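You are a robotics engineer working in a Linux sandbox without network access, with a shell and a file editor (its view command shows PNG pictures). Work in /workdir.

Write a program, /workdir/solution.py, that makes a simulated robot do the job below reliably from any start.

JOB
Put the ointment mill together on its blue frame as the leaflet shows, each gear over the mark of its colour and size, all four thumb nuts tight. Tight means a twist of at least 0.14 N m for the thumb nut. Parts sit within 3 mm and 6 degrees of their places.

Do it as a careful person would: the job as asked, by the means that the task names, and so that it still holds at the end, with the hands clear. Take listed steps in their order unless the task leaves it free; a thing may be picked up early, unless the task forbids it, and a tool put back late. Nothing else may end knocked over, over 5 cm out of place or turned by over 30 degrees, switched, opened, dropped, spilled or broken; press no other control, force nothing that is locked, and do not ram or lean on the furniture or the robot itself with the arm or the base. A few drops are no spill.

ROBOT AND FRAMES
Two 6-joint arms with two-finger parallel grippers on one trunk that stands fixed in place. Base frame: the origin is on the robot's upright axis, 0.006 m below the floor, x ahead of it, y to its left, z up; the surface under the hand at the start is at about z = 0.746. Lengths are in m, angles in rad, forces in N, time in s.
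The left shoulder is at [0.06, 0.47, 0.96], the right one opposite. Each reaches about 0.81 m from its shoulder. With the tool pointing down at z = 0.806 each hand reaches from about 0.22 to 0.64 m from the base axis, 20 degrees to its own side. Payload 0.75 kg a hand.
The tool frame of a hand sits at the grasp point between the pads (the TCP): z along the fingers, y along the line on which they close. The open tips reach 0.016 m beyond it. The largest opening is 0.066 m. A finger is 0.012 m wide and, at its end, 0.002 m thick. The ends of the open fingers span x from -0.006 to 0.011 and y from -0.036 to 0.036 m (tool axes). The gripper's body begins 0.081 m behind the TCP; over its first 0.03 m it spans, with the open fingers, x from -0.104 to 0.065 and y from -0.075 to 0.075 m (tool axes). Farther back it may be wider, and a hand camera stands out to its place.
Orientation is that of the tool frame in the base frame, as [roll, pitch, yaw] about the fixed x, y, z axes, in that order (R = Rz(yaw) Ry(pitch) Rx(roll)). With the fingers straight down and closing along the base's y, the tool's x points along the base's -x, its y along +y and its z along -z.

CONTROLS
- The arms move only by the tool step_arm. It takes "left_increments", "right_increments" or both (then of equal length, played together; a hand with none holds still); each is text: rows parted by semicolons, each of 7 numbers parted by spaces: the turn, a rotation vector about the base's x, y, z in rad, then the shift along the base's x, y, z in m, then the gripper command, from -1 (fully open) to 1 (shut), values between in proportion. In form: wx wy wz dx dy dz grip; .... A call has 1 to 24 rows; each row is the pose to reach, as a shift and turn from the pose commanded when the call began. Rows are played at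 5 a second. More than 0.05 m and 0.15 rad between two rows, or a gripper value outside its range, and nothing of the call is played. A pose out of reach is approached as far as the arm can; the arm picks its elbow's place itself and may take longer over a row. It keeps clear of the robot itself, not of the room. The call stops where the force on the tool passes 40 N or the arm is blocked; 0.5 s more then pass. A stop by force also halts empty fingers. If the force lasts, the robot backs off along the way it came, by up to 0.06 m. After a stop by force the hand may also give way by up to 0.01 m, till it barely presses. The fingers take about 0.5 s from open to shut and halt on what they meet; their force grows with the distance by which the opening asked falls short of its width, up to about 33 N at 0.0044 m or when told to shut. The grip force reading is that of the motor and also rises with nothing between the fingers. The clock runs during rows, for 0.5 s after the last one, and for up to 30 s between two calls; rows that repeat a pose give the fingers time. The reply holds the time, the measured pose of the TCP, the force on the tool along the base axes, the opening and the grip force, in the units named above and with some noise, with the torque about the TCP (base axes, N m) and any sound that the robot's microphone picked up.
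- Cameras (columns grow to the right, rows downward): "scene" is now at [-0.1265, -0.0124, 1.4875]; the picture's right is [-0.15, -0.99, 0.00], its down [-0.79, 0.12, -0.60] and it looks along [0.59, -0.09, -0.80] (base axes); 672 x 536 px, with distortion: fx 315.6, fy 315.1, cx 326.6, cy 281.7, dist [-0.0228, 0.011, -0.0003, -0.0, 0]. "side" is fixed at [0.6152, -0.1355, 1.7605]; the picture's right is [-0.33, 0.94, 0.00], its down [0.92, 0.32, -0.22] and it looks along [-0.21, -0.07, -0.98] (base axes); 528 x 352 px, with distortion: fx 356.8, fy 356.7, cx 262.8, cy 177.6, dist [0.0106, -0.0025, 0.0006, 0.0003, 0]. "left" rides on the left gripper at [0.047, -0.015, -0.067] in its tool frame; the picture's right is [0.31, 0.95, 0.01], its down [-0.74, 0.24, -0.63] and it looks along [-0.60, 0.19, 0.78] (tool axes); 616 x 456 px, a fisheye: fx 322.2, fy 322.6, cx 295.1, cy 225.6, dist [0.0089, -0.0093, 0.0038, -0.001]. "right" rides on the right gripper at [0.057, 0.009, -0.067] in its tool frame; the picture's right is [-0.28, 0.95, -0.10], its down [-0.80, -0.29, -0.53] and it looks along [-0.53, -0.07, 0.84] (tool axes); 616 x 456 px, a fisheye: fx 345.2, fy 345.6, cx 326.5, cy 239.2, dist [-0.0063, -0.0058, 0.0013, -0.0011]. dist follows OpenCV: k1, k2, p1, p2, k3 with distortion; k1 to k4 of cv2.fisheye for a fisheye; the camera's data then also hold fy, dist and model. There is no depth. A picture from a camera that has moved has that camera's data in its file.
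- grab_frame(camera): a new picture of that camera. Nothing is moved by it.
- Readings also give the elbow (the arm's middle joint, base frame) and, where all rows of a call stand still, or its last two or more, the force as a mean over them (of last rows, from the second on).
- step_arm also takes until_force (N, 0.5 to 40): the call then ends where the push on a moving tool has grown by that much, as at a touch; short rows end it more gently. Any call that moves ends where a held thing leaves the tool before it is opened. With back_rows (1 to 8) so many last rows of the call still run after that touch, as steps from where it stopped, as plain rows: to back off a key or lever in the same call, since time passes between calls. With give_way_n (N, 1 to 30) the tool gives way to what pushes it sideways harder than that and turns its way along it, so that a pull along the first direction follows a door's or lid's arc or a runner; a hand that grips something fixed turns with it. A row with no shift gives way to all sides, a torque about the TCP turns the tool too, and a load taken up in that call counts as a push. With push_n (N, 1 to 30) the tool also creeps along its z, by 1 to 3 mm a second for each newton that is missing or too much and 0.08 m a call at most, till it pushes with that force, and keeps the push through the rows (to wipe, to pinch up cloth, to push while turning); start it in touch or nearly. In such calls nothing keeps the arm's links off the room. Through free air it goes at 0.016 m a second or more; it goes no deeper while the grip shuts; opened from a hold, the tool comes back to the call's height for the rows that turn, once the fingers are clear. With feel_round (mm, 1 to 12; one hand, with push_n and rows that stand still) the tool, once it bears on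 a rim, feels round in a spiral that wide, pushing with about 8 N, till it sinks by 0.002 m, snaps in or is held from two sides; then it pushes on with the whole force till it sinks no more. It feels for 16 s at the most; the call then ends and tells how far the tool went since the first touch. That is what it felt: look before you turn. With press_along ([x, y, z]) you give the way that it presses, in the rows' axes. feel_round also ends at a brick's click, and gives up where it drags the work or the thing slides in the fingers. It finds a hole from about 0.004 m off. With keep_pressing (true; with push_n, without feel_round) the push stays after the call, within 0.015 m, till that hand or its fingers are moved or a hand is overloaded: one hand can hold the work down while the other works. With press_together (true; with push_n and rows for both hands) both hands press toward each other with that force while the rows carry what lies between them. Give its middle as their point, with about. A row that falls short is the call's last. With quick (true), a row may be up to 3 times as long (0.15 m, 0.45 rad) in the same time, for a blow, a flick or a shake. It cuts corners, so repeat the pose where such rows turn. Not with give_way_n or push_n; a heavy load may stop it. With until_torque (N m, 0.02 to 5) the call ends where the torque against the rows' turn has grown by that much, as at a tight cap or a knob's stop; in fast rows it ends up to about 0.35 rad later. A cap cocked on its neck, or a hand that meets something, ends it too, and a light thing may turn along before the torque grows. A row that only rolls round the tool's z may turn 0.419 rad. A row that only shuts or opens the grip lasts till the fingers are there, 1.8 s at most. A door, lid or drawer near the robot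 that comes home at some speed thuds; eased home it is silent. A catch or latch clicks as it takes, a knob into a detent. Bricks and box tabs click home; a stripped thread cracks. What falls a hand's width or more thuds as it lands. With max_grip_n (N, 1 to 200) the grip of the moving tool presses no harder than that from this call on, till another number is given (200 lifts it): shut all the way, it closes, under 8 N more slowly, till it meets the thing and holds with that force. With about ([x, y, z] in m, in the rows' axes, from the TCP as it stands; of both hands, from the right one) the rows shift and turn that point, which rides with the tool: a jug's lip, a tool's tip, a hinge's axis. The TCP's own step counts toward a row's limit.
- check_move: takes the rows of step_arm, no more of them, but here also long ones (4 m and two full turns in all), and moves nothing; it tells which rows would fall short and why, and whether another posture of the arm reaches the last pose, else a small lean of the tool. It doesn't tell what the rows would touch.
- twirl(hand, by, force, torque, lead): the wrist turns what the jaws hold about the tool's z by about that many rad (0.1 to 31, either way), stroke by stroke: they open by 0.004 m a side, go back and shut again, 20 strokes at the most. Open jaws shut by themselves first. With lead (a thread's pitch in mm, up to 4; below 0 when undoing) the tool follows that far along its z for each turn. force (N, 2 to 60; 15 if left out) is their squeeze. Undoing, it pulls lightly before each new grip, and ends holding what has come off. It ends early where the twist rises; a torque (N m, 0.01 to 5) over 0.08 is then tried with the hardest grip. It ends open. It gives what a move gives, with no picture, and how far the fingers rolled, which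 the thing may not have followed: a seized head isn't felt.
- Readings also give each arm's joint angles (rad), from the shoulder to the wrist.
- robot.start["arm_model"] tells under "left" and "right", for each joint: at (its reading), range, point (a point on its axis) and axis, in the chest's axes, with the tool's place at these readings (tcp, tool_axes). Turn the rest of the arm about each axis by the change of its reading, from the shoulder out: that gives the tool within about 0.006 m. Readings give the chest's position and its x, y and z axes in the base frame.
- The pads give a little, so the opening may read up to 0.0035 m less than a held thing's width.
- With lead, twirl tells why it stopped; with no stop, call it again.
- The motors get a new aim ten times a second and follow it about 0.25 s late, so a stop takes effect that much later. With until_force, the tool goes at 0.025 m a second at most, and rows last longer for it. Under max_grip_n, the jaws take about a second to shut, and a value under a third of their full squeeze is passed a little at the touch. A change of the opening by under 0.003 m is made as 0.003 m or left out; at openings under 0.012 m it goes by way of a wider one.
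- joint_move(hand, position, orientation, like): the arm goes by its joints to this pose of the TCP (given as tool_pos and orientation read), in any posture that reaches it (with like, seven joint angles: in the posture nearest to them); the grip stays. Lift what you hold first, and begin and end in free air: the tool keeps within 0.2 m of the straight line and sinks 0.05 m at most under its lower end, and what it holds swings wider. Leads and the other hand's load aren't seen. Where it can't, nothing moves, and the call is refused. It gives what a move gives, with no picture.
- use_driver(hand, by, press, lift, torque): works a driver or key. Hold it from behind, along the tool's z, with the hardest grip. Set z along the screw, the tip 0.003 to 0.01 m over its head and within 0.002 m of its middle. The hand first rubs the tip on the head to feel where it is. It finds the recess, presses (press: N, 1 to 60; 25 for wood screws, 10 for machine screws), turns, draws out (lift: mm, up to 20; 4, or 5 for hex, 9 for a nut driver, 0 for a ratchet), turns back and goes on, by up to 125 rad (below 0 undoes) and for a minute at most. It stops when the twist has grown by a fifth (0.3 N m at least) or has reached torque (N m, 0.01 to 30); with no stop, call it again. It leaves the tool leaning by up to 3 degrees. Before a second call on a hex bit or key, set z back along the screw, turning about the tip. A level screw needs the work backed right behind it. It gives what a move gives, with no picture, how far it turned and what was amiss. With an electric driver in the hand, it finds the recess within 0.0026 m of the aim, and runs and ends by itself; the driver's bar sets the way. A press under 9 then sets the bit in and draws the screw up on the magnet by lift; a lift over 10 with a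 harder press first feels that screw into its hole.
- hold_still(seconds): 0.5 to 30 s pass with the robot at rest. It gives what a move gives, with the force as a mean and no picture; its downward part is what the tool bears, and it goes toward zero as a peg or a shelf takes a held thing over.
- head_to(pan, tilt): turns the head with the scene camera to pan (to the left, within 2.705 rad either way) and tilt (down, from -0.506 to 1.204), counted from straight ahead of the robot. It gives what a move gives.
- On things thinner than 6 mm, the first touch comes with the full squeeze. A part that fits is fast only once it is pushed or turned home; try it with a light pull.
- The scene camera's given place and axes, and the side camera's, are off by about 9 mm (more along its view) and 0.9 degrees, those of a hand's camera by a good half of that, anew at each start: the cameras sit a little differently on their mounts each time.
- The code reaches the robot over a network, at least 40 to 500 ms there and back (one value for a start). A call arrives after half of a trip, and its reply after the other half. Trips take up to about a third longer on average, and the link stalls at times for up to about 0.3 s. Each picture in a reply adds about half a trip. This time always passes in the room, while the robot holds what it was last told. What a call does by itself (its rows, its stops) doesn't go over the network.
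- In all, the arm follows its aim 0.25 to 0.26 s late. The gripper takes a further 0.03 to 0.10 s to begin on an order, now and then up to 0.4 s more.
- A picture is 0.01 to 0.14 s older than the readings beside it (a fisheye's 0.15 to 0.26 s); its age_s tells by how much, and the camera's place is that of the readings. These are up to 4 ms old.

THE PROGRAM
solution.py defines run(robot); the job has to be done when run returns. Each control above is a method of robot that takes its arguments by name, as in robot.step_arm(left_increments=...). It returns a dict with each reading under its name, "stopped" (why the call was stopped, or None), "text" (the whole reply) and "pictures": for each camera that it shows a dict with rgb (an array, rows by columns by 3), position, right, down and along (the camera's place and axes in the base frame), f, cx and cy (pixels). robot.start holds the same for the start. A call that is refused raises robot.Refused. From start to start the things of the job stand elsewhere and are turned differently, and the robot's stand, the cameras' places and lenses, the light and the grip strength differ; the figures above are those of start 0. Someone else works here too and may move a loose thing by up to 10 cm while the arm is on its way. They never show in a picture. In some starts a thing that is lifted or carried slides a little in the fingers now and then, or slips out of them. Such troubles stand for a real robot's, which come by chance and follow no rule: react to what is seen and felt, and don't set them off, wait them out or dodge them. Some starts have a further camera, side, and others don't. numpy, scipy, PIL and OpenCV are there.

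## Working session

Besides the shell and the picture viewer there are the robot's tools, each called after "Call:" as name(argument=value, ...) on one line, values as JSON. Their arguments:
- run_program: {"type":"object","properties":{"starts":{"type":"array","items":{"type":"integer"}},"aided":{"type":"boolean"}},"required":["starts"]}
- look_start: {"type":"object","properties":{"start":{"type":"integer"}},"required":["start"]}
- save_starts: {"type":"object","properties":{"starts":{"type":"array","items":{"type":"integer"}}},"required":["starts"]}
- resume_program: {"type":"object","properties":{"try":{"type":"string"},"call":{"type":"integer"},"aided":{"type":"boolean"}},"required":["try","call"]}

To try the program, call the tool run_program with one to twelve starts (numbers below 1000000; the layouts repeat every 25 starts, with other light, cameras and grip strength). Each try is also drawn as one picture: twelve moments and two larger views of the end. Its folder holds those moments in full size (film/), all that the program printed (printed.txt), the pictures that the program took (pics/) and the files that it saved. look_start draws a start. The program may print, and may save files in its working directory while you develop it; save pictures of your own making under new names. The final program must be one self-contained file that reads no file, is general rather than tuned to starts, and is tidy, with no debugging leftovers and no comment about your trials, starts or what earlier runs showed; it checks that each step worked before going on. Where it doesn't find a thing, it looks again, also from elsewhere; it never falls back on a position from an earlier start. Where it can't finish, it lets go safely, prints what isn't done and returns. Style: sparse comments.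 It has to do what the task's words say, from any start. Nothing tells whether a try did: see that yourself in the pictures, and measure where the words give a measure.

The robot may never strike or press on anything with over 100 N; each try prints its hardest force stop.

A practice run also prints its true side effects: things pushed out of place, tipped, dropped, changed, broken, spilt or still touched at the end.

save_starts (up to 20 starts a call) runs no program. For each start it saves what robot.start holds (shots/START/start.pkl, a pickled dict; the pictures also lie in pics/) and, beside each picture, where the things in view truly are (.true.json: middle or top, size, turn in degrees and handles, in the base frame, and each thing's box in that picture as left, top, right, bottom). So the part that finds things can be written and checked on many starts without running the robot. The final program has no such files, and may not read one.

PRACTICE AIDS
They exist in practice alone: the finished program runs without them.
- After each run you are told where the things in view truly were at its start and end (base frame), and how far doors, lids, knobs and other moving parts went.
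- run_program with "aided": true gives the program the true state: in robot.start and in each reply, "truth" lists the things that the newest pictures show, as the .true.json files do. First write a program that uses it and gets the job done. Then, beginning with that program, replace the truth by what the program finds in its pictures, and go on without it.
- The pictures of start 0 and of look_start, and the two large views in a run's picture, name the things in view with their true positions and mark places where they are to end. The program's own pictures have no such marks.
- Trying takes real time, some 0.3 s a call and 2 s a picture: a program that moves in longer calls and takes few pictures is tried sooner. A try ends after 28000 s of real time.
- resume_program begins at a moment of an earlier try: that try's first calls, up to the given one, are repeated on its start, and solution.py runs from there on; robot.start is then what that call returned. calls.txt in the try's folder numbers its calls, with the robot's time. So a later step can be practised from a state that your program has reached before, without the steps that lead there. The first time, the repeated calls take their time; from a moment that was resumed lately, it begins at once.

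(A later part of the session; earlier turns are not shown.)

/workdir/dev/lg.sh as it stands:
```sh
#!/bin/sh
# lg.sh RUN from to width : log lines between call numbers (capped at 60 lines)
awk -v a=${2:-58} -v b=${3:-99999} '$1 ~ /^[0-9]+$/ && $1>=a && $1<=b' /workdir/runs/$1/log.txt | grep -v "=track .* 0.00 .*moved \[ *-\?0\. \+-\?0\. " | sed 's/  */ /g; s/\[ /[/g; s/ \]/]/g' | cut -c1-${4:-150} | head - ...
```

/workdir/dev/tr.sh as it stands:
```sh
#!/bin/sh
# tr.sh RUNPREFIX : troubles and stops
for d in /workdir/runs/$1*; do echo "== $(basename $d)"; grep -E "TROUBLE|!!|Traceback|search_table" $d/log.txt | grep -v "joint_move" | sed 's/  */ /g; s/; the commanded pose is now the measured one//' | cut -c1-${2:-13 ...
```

```bash
cd /workdir && sed -i 's/TROUBLE|!!|Traceback|search_table/TROUBLE|!!|Traceback|regain/' dev/tr.sh && dev/lg.sh 027_start204 160 280 210 200 | grep -v "=settle True" | head -70; dev/tr.sh 027 200 30
```

```text
 161 288 =track frame 0.79 ['0.80/485', 'p1.00'] moved [1.2 0.4 0.4 -0. -0.1 0.2] 
 165 293 =track frame 0.79 ['0.81/417', 'p1.00'] moved [-0.1 0. -0.1 0. 0. 0.1] 
 167 296 =settle False 1 [0.4 0.3 0.4 -0.6 0.6 0.2] b [2 -19 -8 4 -4 3] q3 1.10
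 169 298 =set_grip right 0.00 3.40
 170 300 !! step_arm stopped in row 8 (right hand): the force on the tool passed its limit at 40 N (the readings are from after the stop); the commanded pose is now the measured one
 182 322 =set_grip left 31.75 31.60
 184 326 =set_grip right 31.75 31.90
 188 329 =follow_mill True ['0.77/1066'] [-0.5 -1.7 0.9 -0.1 0. -0.5] [0.3 -1.4 0.6 0. -0.1 -0.5] 
 188 329 install drive roller (0,31,82,0)
 188 329 search_table drive roller
 188 329 misfit drive roller 149.42 [-262.1 303.2 -45.6 0.3 0.3 -9.1]
 188 329 =best_carry drive roller <left c0.6 lean17 drop0>
 188 329 pick drive roller <left c0.6 lean17 drop0>
 188 329 reach_for drive roller <left c0.6 lean17 drop0>
 191 340 =travel left [627.9 228.4 830.9]@12 [-7.5 2. -8. 1.3 2.2 -0.2]
 193 341 =track drive roller 0.73 ['0.75/207'] moved [-1. -14.9 -1.1 -0.6 0.6 -6.9] 
 199 350 =track drive roller 0.72 ['0.75/151'] moved [0. -0.3 -0. -0.1 -0.2 0.] 
 201 354 =settle False 1 [-1.4 0.7 0.2 -0.2 -0.4 -0.] b [1 -20 -12 -6 -1 2] q3 0.62
 203 357 =set_grip left 0.00 34.90
 206 362 =track drive roller 0.73 ['0.75/152'] moved [0.3 0.1 -0.4 0.6 0.4 0.3] 
 206 362 fit_in drive roller (0,31,82,0)
 208 367 =travel right [330. -450. 1060.]@0 [1.6 1.1 0.4 0. 1.4 0.3]
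 209 368 !! step_arm stopped in row 2 (left hand): the force on the tool passed its limit at 40 N (the readings are from after the stop); the commanded pose is now the measured one
 210 372 !! step_arm stopped in row 14 (left hand): the held thing left the tool; the commanded pose is now the measured one
 210 372 TROUBLE travel the drive roller is not where it was
 210 372 recover the drive roller is not where it was
 210 372 let_go left
 211 374 =set_grip left 43.88 43.30
 212 378 let_go right
 212 378 regain drive roller
 212 378 search_table drive roller
 214 383 =travel left [535.5 285.9 990.8]@-30 [0.4 -0.1 -5.9 1.2 2.2 -0.1]
 217 389 =travel left [619.8 383.2 961.3]@7 [-8.6 -0.3 3.9 0.3 1.4 0.]
 221 398 =travel left [459.9 149.1 948.3]@-67 [-0.3 1.7 -5.5 1.4 1.7 -0.]
 223 399 =track feed roller 0.81 ['0.81/677'] moved [-0.1 0.9 -0. 0.1 0. -5.6] 
 223 399 =track outlet roller 0.80 ['0.81/676'] moved [-2. -8.3 -0.9 -0. 0.1 -6.5] 
 223 399 =track drive roller 0.55 ['0.65/751', 'p0.81'] moved [-1.8 -5.2 1.1 -0.3 -1.9 -2.6] 
 223 399 =track drive roller 0.75 ['0.82/697', 'p0.70', '0.68/731', 'p0.84', '0.69/715', 'p0.70', '0.69/704', 'p0.70', '0.66/730', 'p0.69', '0.71/728', 'p0.84', '0.72/684', 'p0.91', '0.69/671', 'p0.85', '0.81/7
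 223 399 =track drive roller 0.74 ['0.81/711', 'p0.77', '0.81/700', 'p0.70', '0.70/717', 'p0.87', '0.66/744', 'p0.74', '0.69/723', 'p0.70', '0.66/728', 'p0.69', '0.71/730', 'p0.86', '0.72/683', 'p0.91', '0.71/6
 223 399 =track drive roller 0.74 ['0.70/653', 'p0.85', '0.81/711', 'p0.77', '0.81/700', 'p0.70', '0.69/727', 'p0.87', '0.64/754', 'p0.81', '0.70/701', 'p0.66', '0.66/728', 'p0.66', '0.70/736', 'p0.83', '0.72/6
 223 399 =track drive roller 0.74 ['0.71/729', 'p0.85', '0.77/579', 'p0.79', '0.72/722', 'p0.78', '0.81/700', 'p0.70', '0.73/706', 'p0.77', '0.64/753', 'p0.81', '0.70/710', 'p0.68', '0.68/715', 'p0.70', '0.65/7
 223 399 =track drive roller 0.74 ['0.69/727', 'p0.87', '0.65/747', 'p0.78', '0.69/701', 'p0.68', '0.66/728', 'p0.68', '0.71/729', 'p0.84', '0.72/686', 'p0.91', '0.71/650', 'p0.84', '0.81/711', 'p0.77', '0.82/6
 223 399 =track drive roller 0.74 ['0.64/735', 'p0.74', '0.65/752', 'p0.76', '0.71/730', 'p0.85', '0.77/578', 'p0.79', '0.68/723', 'p0.78', '0.81/710', 'p0.73', '0.81/691', 'p0.74', '0.64/751', 'p0.84', '0.70/7
 223 399 =track drive roller 0.74 ['0.69/739', 'p0.81', '0.71/718', 'p0.85', '0.72/635', 'p0.82', '0.79/714', 'p0.80', '0.81/710', 'p0.73', '0.78/704', 'p0.77', '0.64/753', 'p0.81', '0.70/712', 'p0.70', '0.65/7
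 223 399 =track drive roller 0.73 ['0.82/695', 'p0.70', '0.67/736', 'p0.84', '0.70/720', 'p0.71', '0.69/700', 'p0.66', '0.65/739', 'p0.74', '0.71/731', 'p0.81', '0.72/682', 'p0.91', '0.69/675', 'p0.82', '0.81/7
 223 399 =track drive roller 0.73 ['0.65/731', 'p0.74', '0.65/752', 'p0.74', '0.71/732', 'p0.85', '0.73/606', 'p0.84', '0.68/725', 'p0.70', '0.81/710', 'p0.73', '0.81/690', 'p0.74', '0.64/754', 'p0.84', '0.70/7
 223 399 =track drive roller 0.57 ['0.65/749', 'p0.81'] moved [3.1 -0.1 -9.3 -0.6 -2.8 1.9] 
 223 399 =track drive roller 0.73 ['0.70/715', 'p0.71', '0.66/728', 'p0.72', '0.68/748', 'p0.80', '0.72/703', 'p0.88', '0.73/610', 'p0.84', '0.78/716', 'p0.83', '0.81/703', 'p0.70', '0.81/691', 'p0.74', '0.64/7
 223 399 =track drive roller 0.73 ['0.68/733', 'p0.81', '0.65/747', 'p0.81', '0.69/703', 'p0.68', '0.65/733', 'p0.71', '0.71/729', 'p0.84', '0.72/685', 'p0.91', '0.71/650', 'p0.85', '0.81/711', 'p0.77', '0.82/6
 223 399 =track drive roller 0.74 ['0.70/716', 'p0.69', '0.68/715', 'p0.70', '0.69/744', 'p0.81', '0.71/729', 'p0.85', '0.73/620', 'p0.88', '0.80/710', 'p0.77', '0.82/708', 'p0.73', '0.79/697', 'p0.74', '0.64/7
 223 399 =track drive roller 0.71 ['0.60/733', 'p0.56', '0.71/721', 'p0.88', '0.73/618', 'p0.82', '0.76/715', 'p0.80', '0.81/700', 'p0.70', '0.78/701', 'p0.74', '0.64/751', 'p0.84', '0.70/719', 'p0.70', '0.66/7
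 223 399 =track drive roller 0.72 ['0.71/720', 'p0.88', '0.73/623', 'p0.84', '0.80/712', 'p0.77', '0.82/699', 'p0.70', '0.81/691', 'p0.74', '0.54/735', 'p0.64', '0.70/713', 'p0.68', '0.66/728', 'p0.68', '0.70/7
 223 399 =track drive roller 0.55 ['0.65/750', 'p0.81'] moved [-1.7 -5.2 2.2 -0.6 -2.5 1.8] 
 223 399 =track drive roller 0.72 ['0.82/695', 'p0.70', '0.61/725', 'p0.70', '0.69/720', 'p0.73', '0.69/700', 'p0.68', '0.65/741', 'p0.69', '0.71/729', 'p0.81', '0.72/677', 'p0.88', '0.71/656', 'p0.85', '0.81/7
 223 399 =track drive roller 0.73 ['0.70/709', 'p0.73', '0.56/722', 'p0.67', '0.65/752', 'p0.76', '0.71/725', 'p0.88', '0.73/622', 'p0.84', '0.68/726', 'p0.70', '0.81/705', 'p0.70', '0.77/697', 'p0.77', '0.64/7
 223 399 =track drive roller 0.45 ['0.58/751', 'p0.75'] moved [-10.9 -0.2 12.7 1.4 0.3 -11.1] 
 223 399 =track drive roller 0.72 ['0.56/680', 'p0.75', '0.58/747', 'p0.61', '0.71/725', 'p0.88', '0.77/577', 'p0.79', '0.59/714', 'p0.48', '0.81/700', 'p0.70', '0.81/700', 'p0.74', '0.66/740', 'p0.86', '0.70/7
 223 399 =track drive roller 0.72 ['0.81/711', 'p0.70', '0.82/695', 'p0.71', '0.73/701', 'p0.77', '0.66/744', 'p0.76', '0.69/700', 'p0.68', '0.66/725', 'p0.72', '0.71/728', 'p0.81', '0.72/681', 'p0.91', '0.71/6
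 223 399 =track drive roller 0.72 ['0.65/713', 'p0.70', '0.41/723', 'p0.51', '0.50/697', 'p0.54', '0.66/729', 'p0.74', '0.70/738', 'p0.81', '0.72/680', 'p0.91', '0.71/650', 'p0.82', '0.80/710', 'p0.77', '0.81/6
 223 399 =track drive roller 0.73 ['0.68/730', 'p0.84', '0.43/699', 'p0.25', '0.69/702', 'p0.68', '0.50/698', 'p0.08', '0.71/729', 'p0.86', '0.72/683', 'p0.91', '0.72/639', 'p0.82', '0.81/709', 'p0.77', '0.82/6
 223 399 =track drive roller 0.72 ['0.49/632', 'p0.19', '0.81/708', 'p0.73', '0.81/699', 'p0.70', '0.69/719', 'p0.87', '0.65/747', 'p0.81', '0.69/719', 'p0.70', '0.66/728', 'p0.73', '0.58/725', 'p0.50', '0.72/6
 223 399 =track drive roller 0.73 ['0.81/701', 'p0.70', '0.71/709', 'p0.87', '0.64/749', 'p0.81', '0.70/713', 'p0.72', '0.66/728', 'p0.68', '0.68/747', 'p0.77', '0.71/724', 'p0.85', '0.71/638', 'p0.82', '0.72/7
 223 399 =track drive roller 0.56 ['0.65/750', 'p0.81'] moved [0.1 -0.1 -0.5 -0.3 -0.6 -0.1] 
 223 399 =track drive roller 0.54 ['0.64/753', 'p0.81'] moved [-1. -0. 1.7 -0.9 1.2 -0.7] 
 223 399 =track drive roller 0.73 ['0.81/701', 'p0.70', '0.69/725', 'p0.84', '0.64/750', 'p0.81', '0.70/712', 'p0.70', '0.65/730', 'p0.69', '0.65/752', 'p0.74', '0.71/695', 'p0.91', '0.72/640', 'p0.82', '0.68/7
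 223 399 =track drive roller 0.55 ['0.65/749', 'p0.81'] moved [0.1 0.1 -0.2 -0.1 -0.6 0.1] 
 223 399 =track drive roller 0.55 ['0.64/749', 'p0.81'] moved [-0.1 0. 0.2 0. 0.1 -0.] 
 223 399 =find drive roller [643.9 210.9 774.2]@-106
 223 399 slow find 65.70
 223 399 install drive roller (0,31,82,0)
== 027_start203
 197 314 !! step_arm stopped in row 6 (left hand): the force on the tool passed its limit at 40 N (the readings are from after the stop)
== 027_start204
 170 300 !! step_arm stopped in row 8 (right hand): the force on the tool passed its limit at 40 N (the readings are from after the stop)
 209 368 !! step_arm stopped in row 2 (left hand): the force on the tool passed its limit at 40 N (the readings are from after the stop)
 210 372 !! step_arm stopped in row 14 (left hand): the held thing left the tool
 210 372 TROUBLE travel the drive roller is not where it was
 212 378 regain drive roller
 240 452 !! step_arm stopped in row 2 (left hand): the force on the tool passed its limit at 40 N (the readings are from after the stop)
 241 454 !! step_arm stopped in row 6 (left hand): the force on the tool passed its limit at 40 N (the readings are from after the stop)
 250 479 TROUBLE settle the left hand can't get to its place
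 266 514 regain drive roller
 277 535 TROUBLE install the drive roller is out of reach
 277 535 TROUBLE install the drive roller is out of reach
 277 535 TROUBLE install the drive roller is out of reach
 277 535 TROUBLE install the drive roller is out of reach
 277 535 TROUBLE install the drive roller is out of reach
 277 535 TROUBLE install the drive roller is out of reach
 277 535 TROUBLE install the drive roller is out of reach
 277 535 TROUBLE install the drive roller is out of reach
 277 535 TROUBLE install the drive roller is out of reach
 277 535 TROUBLE install the drive roller is out of reach
 277 535 TROUBLE install the drive roller is out of reach
 277 535 TROUBLE install the drive roller is out of reach
== 027_start205
== 027_start206
 597 946 !! step_arm stopped in row 5 (right hand): the held thing left the tool
 597 946 TROUBLE travel the clamp bar is not where it was
 599 950 regain clamp bar
 706 1131 TROUBLE sight the thumb nut is not where it was
 706 1131 regain thumb nut
== 027_start207
 601 1007 TROUBLE sight the clamp bar is not where it was
 601 1007 regain clamp bar
== 027_start208
 116 222 !! step_arm stopped in row 3 (left hand): the force on the tool passed its limit at 40 N (the readings are from after the stop)
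 287 465 TROUBLE sight the chute is not where it was
 288 467 regain chute
 523 818 TROUBLE install the clamp bar is out of reach
 524 825 TROUBLE install the clamp bar is out of reach
 524 825 TROUBLE install the clamp bar is out of reach
 524 825 TROUBLE install the clamp bar is out of reach
 524 825 TROUBLE install the clamp bar is out of reach
 524 825 TROUBLE install the clamp bar is out of reach
 524 825 TROUBLE install the clamp bar is out of reach
 524 825 TROUBLE install the clamp bar is out of reach
 524 825 TROUBLE install the clamp bar is out of reach
 524 825 TROUBLE install the clamp bar is out of reach
 524 825 TROUBLE install the clamp bar is out of reach
 524 825 TROUBLE install the clamp bar is out of reach
 524 825 TROUBLE install the clamp bar is out of reach
 524 825 TROUBLE install the clamp bar is out of reach
== 027_start209
 235 369 !! step_arm stopped in row 5 (left hand): the force on the tool passed its limit at 40 N (the readings are from after the stop)
 278 435 !! step_arm stopped in row 6 (left hand): the force on the tool passed its limit at 40 N (the readings are from after the stop)
 281 440 !! step_arm stopped in row 5 (left hand): the force on the tool passed its limit at 40 N (the readings are from after the stop)
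 285 447 !! step_arm stopped in row 4 (left hand): the force on the tool passed its limit at 40 N (the readings are from after the stop)
== 027_start210
 238 425 !! step_arm stopped in row 6 (left hand): the force on the tool passed its limit at 40 N (the readings are from after the stop)
```

View /workdir/runs/027_start204/film.png

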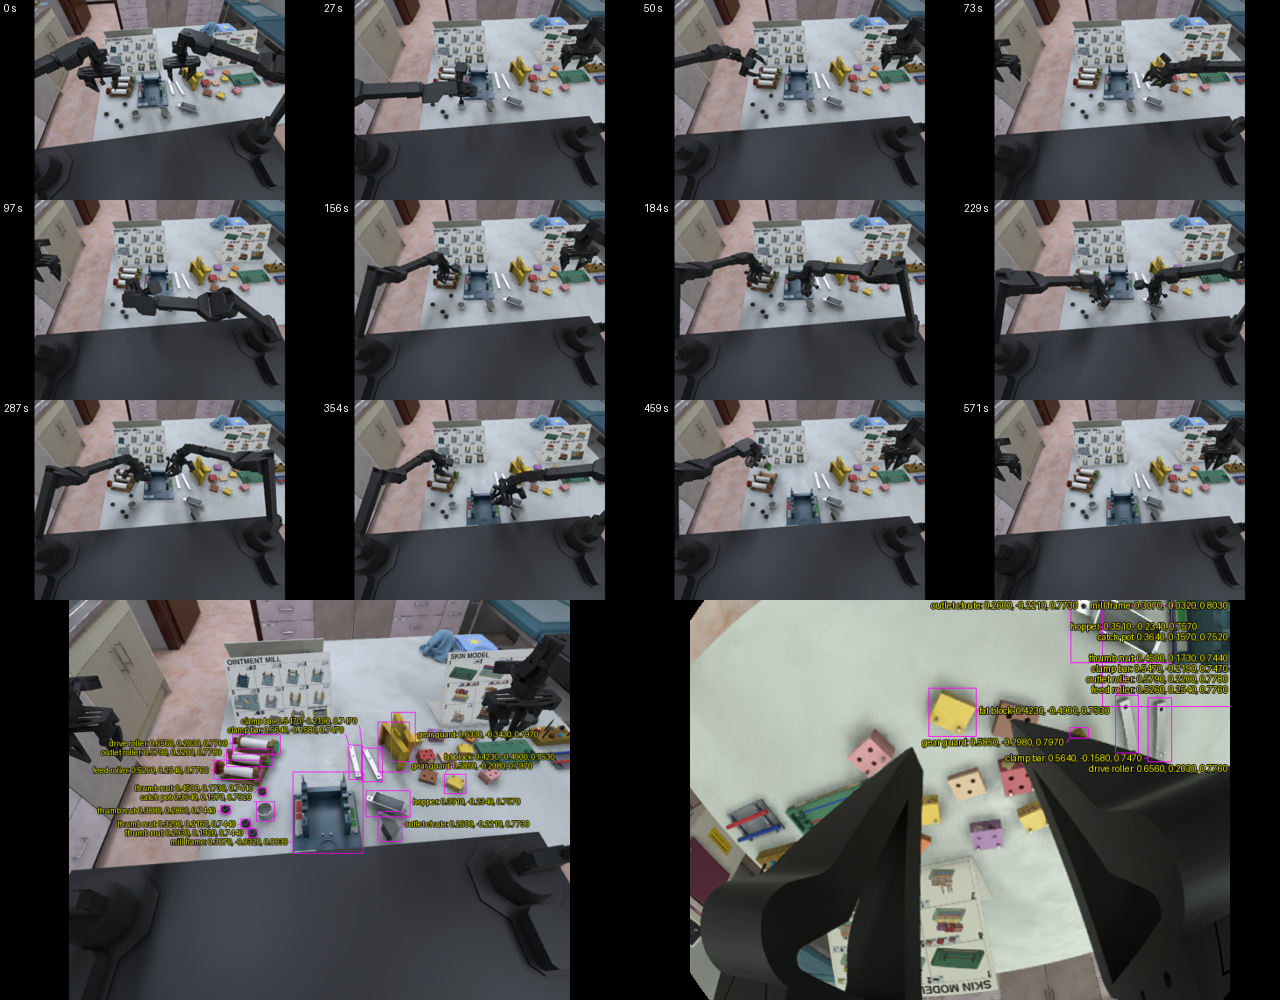

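```bash
cd /workdir && cat dev/mv.sh; dev/mv.sh 027_start204 200 212; dev/mv.sh 027_start204 232 252; dev/lg.sh 027_start204 223 277 170 400 | grep -v "=settle True" | grep -v "^ 223 399 =track" | grep -v "^ 277 535 =track" | head -50
```

```text
#!/bin/sh
awk -v a=${2:-58} -v b=${3:-99999} '$1>=a && $1<=b && $2!="hold_still"' /workdir/runs/$1/moves.txt | sed 's/  */ /g; s/\[ /[/g; s/ \]/]/g; s/step_arm//'
200  l [637.7 210.9 806.7] F[-9.9 3.8 2.7] tz-0.05 q6 -1.63 o44.7/0 d[-4.5 -10.9 -0.7 2.4 -1.1 -6.9 -360.1]
201  l [638.9 210.1 794.6] F[-18.6 5.8 3.6] tz-0.06 q6 -1.63 o44.7/0 d[-0.5 3. -1.6 3.5 -1.5 -10. -360.1]
202  l [642.4 208.8 785.7] F[-19.3 6.8 2.3] tz-0.02 q6 -1.64 o44.7/0 d[2.2 -1.9 1.2 2.9 -0.6 -8.9 -360.1]
203  l [642.4 208.7 785.5] F[-11.1 5.2 3.9] tz-0.06 q6 -1.64 o34.9/33 d[0. 0. 0. 0. 0. 0. 1000.]
204  l [640.4 210.9 788.8] F[29.7 -10.5 -20.2] tz0.15 q6 -1.62 o34.9/33 d[-12.1 -45.2 -4.5 5.6 -2.1 51.6 1000.]
207  r [329.5 -446.9 1068.4] F[0.7 1.2 -6.3] tz-0.06 q6 0.04 o31.9/0 d[-461.3 -444.3 1521.6 54.4 -365.4 148. 37.9]
208 joint_move r [329.3 -450.4 1060.9] F[8.8 0.4 5.] tz0.03 q6 0.04 o31.9/0
209  l [640.3 210.6 788.6] F[7.7 -3.2 -1.9] tz-0.04 q6 -1.62 o34.9/33 d[41.7 97.8 21.2 -100.9 9.8 121. 1000.]
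210  l [631.2 211.6 840.9] F[1.6 0. -0.5] tz-0.04 q6 -1.60 o0.0/26 d[-1. 0.3 -3.6 -21.8 8.2 93.8 1000.]
211  l [631.1 211.6 840.8] F[-14.5 4. -1.5] tz0.06 q6 -1.60 o43.3/0 d[0. 0. 0. 0. 0. 0. -329.8]
212  l [629.5 212.8 892.2] F[22.3 -8.1 -2.] tz0.04 q6 -1.59 o43.3/0 d[-16.4 -41.9 -2. -4.2 0.8 63.6 -329.8]
232  l [633.2 206. 802.9] F[4. -1.4 -1.3] tz-0.05 q6 2.03 o45.0/0 d[-1. -11.1 3.2 1.6 0.5 8.4 -360.1]
233  l [636.8 209.4 792.1] F[-14.8 8.2 2.7] tz-0.09 q6 2.02 o45.0/0 d[19.8 20. 2.7 4.2 1.3 -17.1 -360.1]
234  l [640.6 208.5 783.7] F[-14.2 7. 4.4] tz0.08 q6 2.01 o45.0/0 d[-8.3 5.9 -2.4 4.5 -0.7 -7.8 -360.1]
235  l [642. 207.5 784.9] F[-3.8 0.8 0.2] tz0.12 q6 2.00 o45.0/0 d[-3.8 -13.9 -2.6 1.3 -1.6 7.3 -360.1]
236  l [642.3 207.6 785.] F[2.2 -2.8 -0.4] tz-0.03 q6 2.00 o35.2/33 d[0. 0. 0. 0. 0. 0. 1000.]
237  l [640.9 208.1 793.] F[21.3 -12.4 -18.2] tz-0.16 q6 1.98 o35.2/33 d[-19. -31.6 1.3 5. -3.9 46.4 1000.]
240  l [638.2 209. 791.6] F[5.1 -3.6 -1.1] tz0.10 q6 1.98 o35.2/33 d[1219.1 67.7 -1459.3 -26.9 59.7 88.2 1000.]
241  l [625. 215.2 789.3] F[5.3 -2.2 -0.6] tz-0.02 q6 1.95 o35.2/34 d[618.3 -30.2 -878.7 -22.9 43.5 139.7 1000.]
242  l [589.6 237.6 910.7] F[20.3 -10.9 -5.6] tz0.06 q6 1.78 o35.2/33 d[65.2 -9.2 -120.4 -36.6 25.1 137.9 1000.]
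243  l [638. 271.1 921.2] F[17.9 -10.4 -8.1] tz0.24 q6 -0.92 o35.2/33 d[1862.5 561.4 -2505.5 46.5 30.4 14.2 1000.]
244  l [638.3 227. 912.] F[0.6 -0.8 1.3] tz-0.15 q6 -2.75 o35.1/33 d[2194.6 286.7 -1474.9 -1.2 -40.7 -32.9 1000.]
245  l [634.6 231.6 833.7] F[-2.2 2. 1.8] tz-0.08 q6 -2.45 o35.1/34 d[4.2 1.4 6.8 0. 1. -75.3 1000.]
248  l [641.3 226.4 813.4] F[-6.5 4.7 19.8] tz-0.11 q6 -2.48 o35.1/33 d[23.2 34.6 12.1 -1.9 -2. -46. 1000.]
249  l [641.1 225.6 814.2] F[5.9 -1.8 23.1] tz-0.30 q6 -2.47 o35.1/33 d[-6.4 21.9 6.5 -5.9 2.6 -12.9 1000.]
250  l [641.8 228. 814.] F[-5.3 5.9 32.6] tz-0.32 q6 -2.47 o35.1/33 d[-4.4 14.4 20.4 -2.6 0.8 -9.4 1000.]
251  l [644.6 253.8 940.5] F[-11.1 6.2 -4.4] tz-0.27 q6 -1.44 o35.1/32 d[-1629.9 -229.3 1113.4 20.6 24.2 180.8 1000.]
252  l [611.1 244.1 925.3] F[-10.6 6.6 -5.9] tz-0.10 q6 1.22 o35.1/33 d[-2188. -572.1 2269.3 -32.9 -10.4 -15.5 1000.]
 223 399 =find drive roller [643.9 210.9 774.2]@-106
 223 399 slow find 65.70
 223 399 install drive roller (0,31,82,0)
 223 399 search_table drive roller
 223 399 misfit drive roller 145.92 [-245.1 305.3 -44.2 -63.5 8.8 -14.2]
 223 399 =best_carry drive roller None
 223 399 =best_carry drive roller None
 223 399 =best_carry drive roller None
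 223 399 =best_carry drive roller None
 223 399 =best_carry drive roller None
 223 399 =best_carry drive roller None
 223 399 =best_carry drive roller None
 223 399 =best_carry drive roller None
 223 399 =best_carry drive roller None
 223 399 =best_carry drive roller None
 223 399 =best_carry drive roller None
 223 399 =best_carry drive roller None
 223 399 =best_carry drive roller None
 223 399 =best_carry drive roller None
 223 399 =best_carry drive roller None
 223 399 =best_carry drive roller None
 223 399 =best_carry drive roller None
 223 399 =best_carry drive roller None
 223 399 =best_carry drive roller None
 223 399 =best_carry drive roller None
 223 399 =best_carry drive roller None
 223 399 =best_carry drive roller None
 223 399 =best_carry drive roller None
 223 399 =best_carry drive roller None
 223 399 =best_carry drive roller None
 223 399 =best_carry drive roller None
 223 399 =best_carry drive roller None
 223 399 =best_carry drive roller None
 223 399 =best_carry drive roller None
 223 399 =best_carry drive roller None
 223 399 =best_carry drive roller None
 223 399 =best_carry drive roller None
 223 399 =best_carry drive roller None
 223 399 =best_carry drive roller None
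 223 399 =best_carry drive roller None
 223 399 =best_carry drive roller None
 223 399 =best_carry drive roller None
 223 399 =best_carry drive roller None
 223 399 =best_carry drive roller None
 223 399 =best_carry drive roller None
 223 399 =best_carry drive roller None
 223 399 =best_carry drive roller None
 223 399 =best_carry drive roller None
 223 399 =best_carry drive roller None
 223 399 =best_carry drive roller None
```

```bash
cd /workdir && cat src/g_arm.py
```

```text
# ---------------------------------------------------------------- the arms

UPPER_ARM, FOREARM, WRIST = 0.3059, 0.3, 0.2
JOINTS = ((EZ, 0), (EY, UPPER_ARM), (EY, FOREARM), (EZ, 0), (EY, WRIST), (EZ, 0))
LOWEST = np.array([-2.0, -0.9, 0.16, -2.2, 0.1, -2.95])
HIGHEST = np.array([2.0, 1.405, 2.6, 2.2, 2.14, 2.95])
STIFFNESS, DRAG = 220, 7.5
DOWN = np.diag([-1.0, 1.0, -1.0])
WIDEST = 0.066
PLAY = np.array([2, 13, 4, 2, 1.5, 2]) / 1000
RISING, RISING_LOADED = np.array([[0, -33, -12, 0, 0, 0], [0, -1.3, -0.8, 0, 0, 0]]) / 1000
SCATTER = np.array([1, 2, 4.5, 2.2, 3.5, 2.5]) / 1000
CARE = np.array([1, 1, 0.5, 0.04, 0.04, 0.06])
JOINT_SETS = np.array(list(itertools.product((0, 1), repeat=6)))


def links(shoulder, q):
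    """The pose at the end of each link."""
    poses = [pose(shoulder)]
    for (axis, length), angle in zip(JOINTS, q):
        R = rot(axis * angle)
        poses.append(poses[-1] @ pose(R[:, 2] * length, R))
    return poses


def joints_for(shoulder, T, least_bend=0.0):
    """The joint angles for a pose, or for the nearest one at that height where the arm is too short."""
    wrist = T[:3, 3] - WRIST * T[:3, 2] - shoulder
    longest = UPPER_ARM ** 2 + FOREARM ** 2 + 2 * UPPER_ARM * FOREARM * np.cos(least_bend)
    wrist[:2] = capped(wrist[:2], np.sqrt(max(longest - wrist[2] ** 2, 1e-4)))
    elbow = np.arccos(np.clip((wrist @ wrist - UPPER_ARM ** 2 - FOREARM ** 2) / (2 * UPPER_ARM * FOREARM), -1, 1))
    azimuth = np.arctan2(wrist[1], wrist[0])
    lift = np.arctan2(np.hypot(*wrist[:2]), wrist[2])
    lift -= np.arctan2(FOREARM * np.sin(elbow), UPPER_ARM + FOREARM * np.cos(elbow))
    M = (rot(EZ * azimuth) @ rot(EY * (lift + elbow))).T @ T[:3, :3]
    return np.array([azimuth, lift, elbow, np.arctan2(M[1, 2], M[0, 2]), np.arccos(np.clip(M[2, 2], -1, 1)),
                     np.arctan2(M[2, 1], -M[2, 0])])


def flipped(q):
    """The other posture of the wrist for the same pose."""
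    return np.r_[q[:3], wrap(q[3] + np.pi), -q[4], wrap(q[5] + np.pi)]


class Posture:
    """Where the tool truly is at given joint readings, by the arm's estimated errors."""

    SPREAD = np.r_[[0.012] * 3, [0.04] * 3, [0.008] * 2, [0.005] * 2, [4 * MM] * 3, [0.002] * 2]

    def __init__(self, arm, q):
        self.arm, self.q = arm, q

    @staticmethod
    def bending(q):
        """How the joints' zero errors and their sag under gravity enter the angles."""
        load = np.zeros((6, 4))
        level, upright = np.sin(q[1] + q[2]), np.cos(q[1] + q[2])
        load[1, 0] = 0.6 * np.sin(q[1]) + 0.4 * level - 0.8
        load[2, 1] = level - 0.9
        load[3, 2] = level * np.sin(q[3]) * np.sin(q[4])
        load[4, 3] = level * np.cos(q[3]) * np.cos(q[4]) + upright * np.sin(q[4])
        return np.c_[np.eye(6), load]

    def links(self):
        return links(self.arm.shoulder, self.q + self.bending(self.q) @ self.arm.errors.value[:10])

    @property
    def T(self):
        return self.arm.footing() @ self.links()[-1]

    def joint_twists(self):
        return np.array([twist_matrix(T)[:, 3:] @ axis for T, (axis, _) in zip(self.links(), JOINTS)]).T

    def twists(self):
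        footing = twist_matrix(pose(self.arm.shoulder))[:, :5]
        return [(self.arm.errors, np.c_[self.joint_twists() @ self.bending(self.q), footing])]

    def slack(self):
        """How far the hand may still be from that, in its own axes."""
        joints = np.linalg.solve(twist_matrix(self.T), self.joint_twists()) * np.repeat([0.001, 0.002], 3)
        return np.c_[joints, np.diag(np.repeat([0.2 * MM, 0.0005], 3))]


class Arm:
    """One arm: its readings, its estimated errors and its moves."""

    def __init__(self, rig, name):
        self.rig, self.name = rig, name
        self.side = 1 if name == "left" else -1
        self.shoulder = np.array([0.06, 0.47 * self.side, 0.96])
        self.parking = pose((0.33, 0.45 * self.side, 1.06), DOWN)
        self.errors = Numbers(np.zeros(len(Posture.SPREAD)))
        self.hand, self.q = Node(None, np.eye(4)), np.zeros(6)
        self.grip, self.width, self.load, self.endwise = WIDEST, 0.0, None, False
        self.other, self.view = None, None
        self.read(rig.robot.start)
        self.aim, self.adrift, self.bias, self.taken_up = self.q, True, np.zeros(6), np.zeros(6)
        self.mount = Offset(inv(self.hand.T) @ camera_pose(rig.picture(name, rig.robot.start)))
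        rig.belief.start(self.errors, Posture.SPREAD)
        rig.belief.start(self.mount, [4 * MM] * 3 + [0.4 * DEG] * 3)

    def read(self, reply):
        def value(key):
            return np.array(reply[f"{self.name}_{key}"], float)

        R = Rotation.from_euler("xyz", value("orientation")).as_matrix()
        q = joints_for(self.shoulder, pose(value("tool_pos"), R))
        self.opening, self.angles = float(value("opening")), value("joint angles")
        self.force, self.twist = value("wrist_force"), value("ft_torque")[2]
        q = flipped(q) if self.angles[5] < 0 else q
        if norm(q - self.q) > 1e-4:
            keep, self.q = np.exp(-2 * norm(q - self.q)), q
            self.hand.parent = Posture(self, q)
            slack = self.hand.parent.slack() * (2 if self.load else 1)
            self.hand.offset = self.rig.belief.pass_on(self.hand.offset, keep, slack)

    def bodies(self):
        """The fingers, the palm and the forearm as they stand now."""
        hand = Node(self.hand.parent, self.hand.offset)
        return [*(Body("finger", FINGERS[side], hand, pose(EY * side * self.opening / 2)) for side in (-1, 1)),
                Body("palm", PALM, hand, np.eye(4)), Body("forearm", LINK, None, links(self.shoulder, self.q)[3])]

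    def footing(self):
        errors = self.errors.value
        return shifted(turned(np.eye(4), np.r_[errors[13:], 0], self.shoulder), errors[10:13])

    def pose_at(self, q):
        return Posture(self, q).T @ self.hand.offset.value

    @property
    def aimed(self):
        return self.pose_at(self.aim)

    def solve(self, T, bend=LOWEST[2]):
        errors = self.errors.value[:10]
        true = joints_for(self.shoulder, inv(self.footing()) @ T @ inv(self.hand.offset.value), bend + errors[2])
        return wrap(true - Posture.bending(true - Posture.bending(true) @ errors) @ errors)

    def give(self, T):
        """How far a newton moves the hand up or down at this pose."""
        return norm(T[:2, 3] - self.shoulder[:2]) ** 2 / STIFFNESS

    def sag(self, T):
        """How far the rising hand trails its aim."""
        return (DRAG + (self.load.kind.weight if self.load else 0)) * self.give(T) + 2 * MM

    @staticmethod
    def room(q):
        """How far the joints are from their limits."""
        return min((q - LOWEST).min(), (HIGHEST - q).min())

    def rows(self, postures):
        """The text for step_arm that leads through these joint postures."""
        start, turn, rows = links(self.shoulder, self.aim)[-1], np.zeros(3), []
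        for q in postures:
            step = gap(links(self.shoulder, q)[-1], start)
            turn = min(step[3:], step[3:] - 2 * np.pi * unit(step[3:]), key=lambda vector: norm(vector - turn))
            rows.append(" ".join(f"{x:.5f}" for x in np.r_[turn, step[:3], 1 - 2 * self.grip / WIDEST]))
        return ";".join(rows)

    def moved(self, postures, stopped):
        """Each joint trails its aim by a bias, and by as much of its play as the move has taken up."""
        for q in postures:
            self.aim, self.taken_up = q, np.clip(self.taken_up + q - self.aim, -PLAY, PLAY)
        if stopped:
            self.aim, self.adrift = self.q, True
        else:
            self.bias = self.aim - self.q - self.taken_up

    def follow(self, waypoints, pace=0.04):
        """Goes through the postures at `pace` metres a row; false where the move was stopped."""
        postures, shares = [self.aim], np.linspace(0, 1, 13)
        for q in np.clip(waypoints, LOWEST - 0.02, HIGHEST + 0.02):
            way = postures[-1] + shares[:, None] * (q - postures[-1])
            poses = [links(self.shoulder, between)[-1] for between in way]
            steps = np.array([gap(B, A) for A, B in zip(poses, poses[1:])])
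            # A nearly straight elbow has to go slowly, or its friction reads as a blow.
            elbow = abs(np.diff(way[:, 1:3], axis=0)).sum(1) / (4 * pace * np.maximum(way[1:, 2], 0.55) ** 3)
            rows = np.max([norm(steps[:, :3]) / pace, norm(steps[:, 3:]) / 0.135, elbow + 1e-9], 0).cumsum()
            chosen = np.interp(np.linspace(0, rows[-1], int(rows[-1]) + 2)[1:], np.r_[0, rows], shares)
            postures += [way[0] + share * (q - way[0]) for share in chosen]
        return all(self.rig.play({self: postures[i:i + 24]}) for i in range(1, len(postures), 24))

    def roll(self, angle):
        """Turns the last joint alone, to this angle."""
        angles = np.linspace(self.aim[5], angle, int(abs(angle - self.aim[5]) / 0.405) + 2)[1:]
        if not self.rig.play({self: [np.r_[self.aim[:5], a] for a in angles]}):
            raise Trouble(f"the {self.name} hand was stopped while it turned")

    def anchor(self):
        """At first, and after a stop, the commanded pose is known only roughly; a move by the joints sets it anew."""
        T, before = links(self.shoulder, self.aim)[-1], self.q
        with contextlib.suppress(Trouble):
            self.rig.call("joint_move", hand=self.name, position=T[:3, 3].tolist(), like=self.angles.tolist(),
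                          orientation=Rotation.from_matrix(T[:3, :3]).as_euler("xyz").tolist())
            self.adrift, self.taken_up = False, np.clip(self.taken_up + 3 * (self.q - before), -PLAY, PLAY)
            self.moved([], False)

    def way(self, shift, turn=(0, 0, 0), about=None, pace=0.012):
        """Postures that move the aim along a straight line."""
        start = self.aimed
        end = shifted(turned(start, turn, start[:3, 3] if about is None else about), shift)
        return [self.solve(T) for T in line(start, end, pace)]

    def way_out(self, T):
        """The steepest way up from around a standing part; from a toppled one, the way along the fingers."""
        return -T[:3, 2] if self.endwise else unit(EZ - T[2, 1] * T[:3, 1])

    def glide(self, shift, pace=0.01):
        return self.follow(self.way(shift, pace=pace))

    def rise(self, shift):
        """A straight move upward, aimed ahead by as much as the rising joints trail."""
        trail = RISING + RISING_LOADED * (self.load.kind.weight if self.load else 0)
        return self.follow([self.solve(T) + trail for T in line(self.hand.T, shifted(self.hand.T, shift), 0.009)], 0.012)

    def steer(self, step, about):
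        """A small move. Each joint that turns adds scatter, so only those turn that are worth it."""
        slopes = CARE[:, None] * np.linalg.solve(twist_matrix(pose(about)), self.hand.parent.joint_twists())
        wanted = slopes @ wrap(self.solve(shifted(turned(self.hand.T, step[3:], about), step[:3])) - self.q)
        changes = np.linalg.pinv(slopes * JOINT_SETS[:, None]) @ wanted * JOINT_SETS
        costs = norm(changes @ slopes.T - wanted) ** 2 + JOINT_SETS @ (0.55 * SCATTER * norm(slopes.T)) ** 2
        change = changes[np.argmin(costs + 1e-4 * norm(changes) ** 2)]
        goal, bias, taken_up = self.q + change, self.bias, np.sign(change) * PLAY
        free = self.follow([self.q + bias + 0.7 * taken_up, goal + bias + taken_up], 0.02)
        if free:
            self.bias, self.taken_up = bias + 0.4 * (goal - self.q), taken_up
        return free

    def settle(self, rider, target, within, tries=7):
        """Steers a pose that rides on the hand to the target."""
        bias = self.bias
        for _ in range(tries):
            error = gap(target, rider.T)
            if (norm(error[:2]) < within and abs(error[2]) < within + 0.9 * MM
                    and norm(error[3:5]) < within / 0.06 + 0.012 and abs(error[5]) < within / 0.06):
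                return True
            if not self.steer(error, rider.T[:3, 3]) or abs(self.bias - bias)[[0, 1, 2, 4]].max() > 0.04:
                self.bias = bias
                raise Trouble(f"the {self.name} hand can't get to its place")
        return False

    def ease(self):
        """In free air the aim can lie no farther from the readings than friction allows."""
        step = gap(self.aimed, self.hand.T)
        if norm(step[:2]) > 0.02 or not -0.01 < step[2] < self.sag(self.hand.T) + 0.016 or norm(step[3:]) > 0.09:
            self.aim, self.adrift = self.solve(shifted(self.hand.T, EZ * 6 * MM)), True
            self.anchor()
            return False
        return True

    def relax(self):
        self.steer(np.zeros(6), self.hand.T[:3, 3])

        self.grip = opening
        self.rig.play({self: [self.aim] * 2})

    @property
    def holding(self):
        return self.grip == 0 and max(self.width - 8 * MM, 0.25 * self.width) < self.opening < self.width + 5 * MM


class Rig:
    """The robot's controls and cameras."""

    def __init__(self, robot, belief):
        self.robot, self.belief, self.head, self.still = robot, belief, None, True
        self.arms, self.stand = [Arm(self, name) for name in HANDS], Body("stand", STAND, None, np.eye(4))
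        self.arms[0].other, self.arms[1].other = self.arms[::-1]

    def call(self, control, **arguments):
        try:
            reply = getattr(self.robot, control)(**arguments)
        except self.robot.Refused as refusal:
            raise Trouble(f"{control} was refused: {refusal}") from refusal
        self.still = control == "hold_still"
        for arm in self.arms:
            arm.read(reply)
        return reply

    def play(self, moves):
        """One call of step_arm through some postures for each arm; false where it was stopped."""
        stopped = self.call("step_arm", **{f"{arm.name}_increments": arm.rows(way) for arm, way in moves.items()})["stopped"]
        for arm, way in moves.items():
            arm.moved(way, stopped)
        return not stopped

    def picture(self, camera, reply=None):
        if reply is None or camera not in reply["pictures"]:
            if not self.still:
                self.call("hold_still", seconds=0.5)
            reply = self.robot.grab_frame(camera=camera)
        return reply["pictures"][camera]

    def look(self, arm):
        picture = self.picture(arm.name)
        fingers = arm.bodies()[:2]
        arm.view = View(picture, Node(fingers[0].parent, arm.mount), fingers + arm.other.bodies() + [self.stand])
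        return arm.view

    def turn_head(self, pan, tilt):
        self.call("head_to", pan=pan, tilt=tilt)
        self.head = None

    def overview(self):
        picture = self.picture("scene")
        self.head = self.head or Node(None, camera_pose(picture))
        return View(picture, self.head, [body for arm in self.arms for body in arm.bodies()] + [self.stand])
```

```bash
cd /workdir && cat src/h_world.py
```

```text
# ---------------------------------------------------------------- the things on the table

WORKSPACE = ((0.2, 0.76), (-0.66, 0.46))
KIT = (GUARD, DRIVE, FEED, OUTLET, CHUTE, NUT, HOPPER, POT, BAR)
FLIP = pose(R=rot(EZ * np.pi))
LATTICE = np.array(list(itertools.product(np.linspace(-1, 1, 5), repeat=3)))


class Part(Body):
    def __init__(self, kind, world, T):
        super().__init__(kind.name, kind.shape, world.table, inv(world.table.T) @ T, world.scale)
        self.kind, self.seat, self.tight, self.carry, self.origin = kind, None, False, None, None

    @property
    def toppled(self):
        return tilt_of(self.T) > 14 * DEG

    @property
    def holds(self):
        return self.kind.grasps + self.kind.rescues if self.toppled else self.kind.grasps

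    def twins(self):
        """Its pose, and those that it may be mistaken for."""
        if self.kind in ROLLERS and self.toppled:
            rolled = [self.T @ pose(R=rot(EX * roll * DEG)) for roll in range(30, 360, 30)]
            return [self.T] + [T for T in rolled if tilt_of(T) < 135 * DEG]
        return [self.T, self.T @ FLIP][:1 + (self.shape.folds == 2 > self.kind.turns)]


class Lost(Trouble):
    """A part is not where it was thought to be."""

    def __init__(self, part):
        super().__init__(f"the {part.name} is not where it was")
        self.part = part


class World:
    """Where the table, the frame and the parts are believed to be."""

    def __init__(self):
        self.belief = Belief()
        self.table, self.scale = Node(None, pose((0.45, 0, 0.74))), Numbers([0.96])
        self.belief.start(self.table.offset, [0, 0, 8 * MM, 0, 0, 0])
        self.belief.start(self.scale, [0.03])
        self.frame, self.cradle, self.cradle_home, self.slots, self.parts = None, None, None, [], []
        self.rear, self.sides, self.overview = WORKSPACE[0][1], WORKSPACE[1], None
        self.first_seen, self.last_seen = [], {}

    @property
    def size(self):
        return self.scale.value[0]

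    @property
    def height(self):
        return self.table.T[2, 3]

    @property
    def bodies(self):
        return [body for body in (self.frame, self.cradle) if body] + self.parts

    def solids(self, *left_out):
        return [body.solid() for body in self.bodies if body not in left_out]

    @property
    def mill(self):
        return [self.frame] + [part for part in self.parts if part.seat]

    def loose(self, *kinds):
        return [part for part in self.parts if part.kind in kinds and not part.seat]

    def seat_pose(self, seat, frame=None):
        return (self.frame.T if frame is None else frame) @ flat_pose(*np.array(seat[:3]) * MM * self.size, seat[3] * DEG)

    def occupant(self, seat):
        return next((part for part in self.parts if part.seat == seat), None)

    def place(self, part, seat, T):
        """Of the poses in which a part fits its seat, the one most like T."""
        seated, arc = self.seat_pose(seat), 2 * np.pi / part.kind.turns
        turn = np.round(wrap(yaw_of(T) - yaw_of(seated)) / arc) * arc
        return Node(self.frame, inv(self.frame.T) @ seated @ flat_pose(0, 0, -THREAD * self.size * part.tight, turn))

    def rest(self, kind, attitude, lift=0.0):
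        """The pose of a part that lies on the table in this attitude, about the base's axis."""
        corners = kind.shape.corners @ attitude.T * self.size
        middle = (corners.min(0) + corners.max(0)) / 2
        return pose((-middle[0], -middle[1], self.height + lift - corners[:, 2].min()), attitude)

    def bearer(self, T):
        """What a loose part at this pose moves with."""
        slotted = tilt_of(T) < 10 * DEG and any(norm(gap(T, slot.T)[:3]) < 6 * MM for slot in self.slots)
        return self.cradle if slotted else self.table

    def stands(self, part):
        """Whether the part is taken to stand squarely on the table."""
        return part.parent is self.table and tilt_of(part.T) < 0.1 * DEG and part.T[2, 3] < self.height + 5 * MM

    def doubt(self, part, shift, turn, afresh=True):
        """Lets a part be off by about this much, in the ways in which it can move."""
        rise, tilt = (0.2 * MM, 0) if self.stands(part) else (np.clip(2 * MM, shift / 2, shift), turn)
        if afresh:
            self.belief.drop(part.offset)
        self.belief.loosen(part.offset, np.kron(np.eye(2), part.T[:3, :3].T) * [shift, shift, rise, tilt, tilt, turn])

    def judge(self, part, views):
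        """Fits the part to the views and tells how well it agrees with them, from 0 to about 1."""
        share, amount = fit(self.belief, [(view, part) for view in views], self.bodies)
        score = share * amount / (amount + 6)
        if part.parent is not self.table:
            return score
        score *= min(1.0, paint_share(views, part, self.bodies) / (0.55 if part.toppled else 0.65))
        # The chute's tray has nearly the colour of the table.
        score *= 1.15 if part.kind is CHUTE else 1
        return score - (0 if self.stands(part) else np.clip(25 * (abs(self.hover(part)) - 1.5 * MM), 0, 0.12))

    def hover(self, part):
        """How far the part would float clear of everything, or, below zero, sink into something."""
        solid = part.solid()
        return min(solid.bottom - self.height, clearance([solid], self.solids(part), 0.01))

    def track(self, part, views, least=0.5, poses=None):
        """Refines a part from the best of some poses; changes nothing where the pictures don't bear it out."""
        before, best, after = self.belief.snapshot(), least, None
        for T in poses or [part.T]:
            part.hang(part.parent, T)
            score = self.judge(part, views)
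            if score > best:
                best, after = score, self.belief.snapshot()
            self.belief.restore(before)
        self.belief.restore(after or before)
        return best if after else 0.0

    def best_views(self, part, views, count=4):
        solid = part.solid()
        worth = [view.refresh().edges(solid, self.solids(part) + [b.solid() for b in view.blockers])[2].sum()
                 / norm(view.eye - solid.middle) for view in views]
        return [views[i] for i in np.argsort(worth)[::-1][:count]]

    def trial(self, kind, T, views, shift, turn):
        """The score and the pose of a part that is fitted from T on; the belief stays as it is."""
        part, before = Part(kind, self, T), self.belief.snapshot()
        self.doubt(part, shift, turn)
        result = self.track(part, self.best_views(part, views), 0.3, part.twins()), part.T
        self.belief.restore(before)
        return result

    def peaks(self, kind, rest, views, region):
        return scan(views, Part(kind, self, rest), rest, region, [self.frame] + self.parts)

    def upright_trials(self, kind, views, region, count):
        rest, trials = pose(EZ * (self.height + CRADLE_HEIGHT * self.size * (kind in ROLLERS))), []
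        for _, T in self.peaks(kind, rest, views, region)[:10 + 6 * count]:
            if len(trials) < 3 + 2 * count or sum(score > 0.62 for score, _ in trials) < count:
                trials.append(self.trial(kind, T, views, 5 * MM, 3 * DEG))
        return trials

    def fallen_trials(self, kind, views, region):
        """Trials in every attitude, on the table or on top of something."""
        rests = [self.rest(kind, attitude, lift) for attitude in kind.attitudes for lift in (0, 0.012, 0.024)]
        rests += [self.rest(kind, attitude) for attitude in kind.leanings]
        peaks = [peak for rest in rests for peak in self.peaks(kind, rest, views, region)[:4]]
        trials = best_first(peaks)[:24]
        for keep, shift, turn in ((8, 6 * MM, 8 * DEG), (5, 3 * MM, 6 * DEG), (5, 2 * MM, 3 * DEG)):
            trials = distinct([self.trial(kind, T, views, shift, turn) for _, T in trials], 2 * MM, 0.03)[:keep]
        return [(score - 0.04, T) for score, T in trials]

    def find(self, kind, views, region=WORKSPACE, count=1, fallen=False):
        """Looks for parts of one kind and adds those that it finds."""
        trials, found = self.upright_trials(kind, views, region, count), []
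        for score, T in best_first(trials + (self.fallen_trials(kind, views, region) if fallen else [])):
            part = Part(kind, self, T)
            inside = part.solid().world(part.shape.inside)
            if score > 0.52 and len(found) < count and all(s.distance(inside, MM) > 0 for s in self.solids(self.cradle)):
                self.parts.append(part)
                found.append(part)
                part.hang(self.bearer(T), T)
        return found

    def forget(self, part):
        self.parts.remove(part)
        self.last_seen[part.kind] = part.T[:2, 3]
        self.belief.drop(part.offset)

    def review(self, views, around):
        """Follows the loose parts near a place, which may have been knocked, and forgets those that are gone."""
        for part in self.loose(*KIT):
            if norm(part.T[:2, 3] - around) < 0.13:
                self.doubt(part, 4 * MM, 3 * DEG)
                if not self.track(part, views, 0.36):
                    self.forget(part)

    def bound(self, overview):
        """Notes the stretch of table that the kit takes up, and the cradle under the rollers."""
        middles = np.array([body.solid().middle for body in self.bodies])
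        ends = [body.solid().world(body.shape.corners)[:, 0].max() for body in [self.frame] + self.loose(*ROLLERS)]
        self.rear = max(*ends, middles[:, 0].max() + 0.03) + 0.01
        self.sides, self.overview = (middles[:, 1].min(), middles[:, 1].max() + 0.05), overview
        rollers = self.loose(*ROLLERS)
        x, y = np.mean([roller.T[:2, 3] for roller in rollers], 0)
        self.cradle_home = flat_pose(x, y, self.height, yaw_of(rollers[0].T))
        self.cradle = Body("cradle", CRADLE, self.table, inv(self.table.T) @ self.cradle_home, self.scale)
        for roller in rollers:
            roller.hang(self.cradle, roller.T)
            self.slots.append(Node(self.cradle, roller.offset.value))
        self.first_seen = self.solids(*self.loose(GUARD))

    def is_bare(self, solid):
        """Whether the first look around showed nothing but the kit and the table top under the solid and beside it."""
        outline = solid.world(solid.shape.middle + (solid.shape.half + 0.012) * LATTICE)
        points, view = np.c_[outline[:, :2], np.full(len(outline), self.height)], self.overview.refresh()
        others = points[~view.paints[(PAINTS.index("steel"), *view.cell(view.project(points)))]]
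        for known in self.first_seen:
            others = others[~known.hides(view.eye, others, 4 * MM)] if len(others) else others
        return len(others) < 0.07 * len(points)
```

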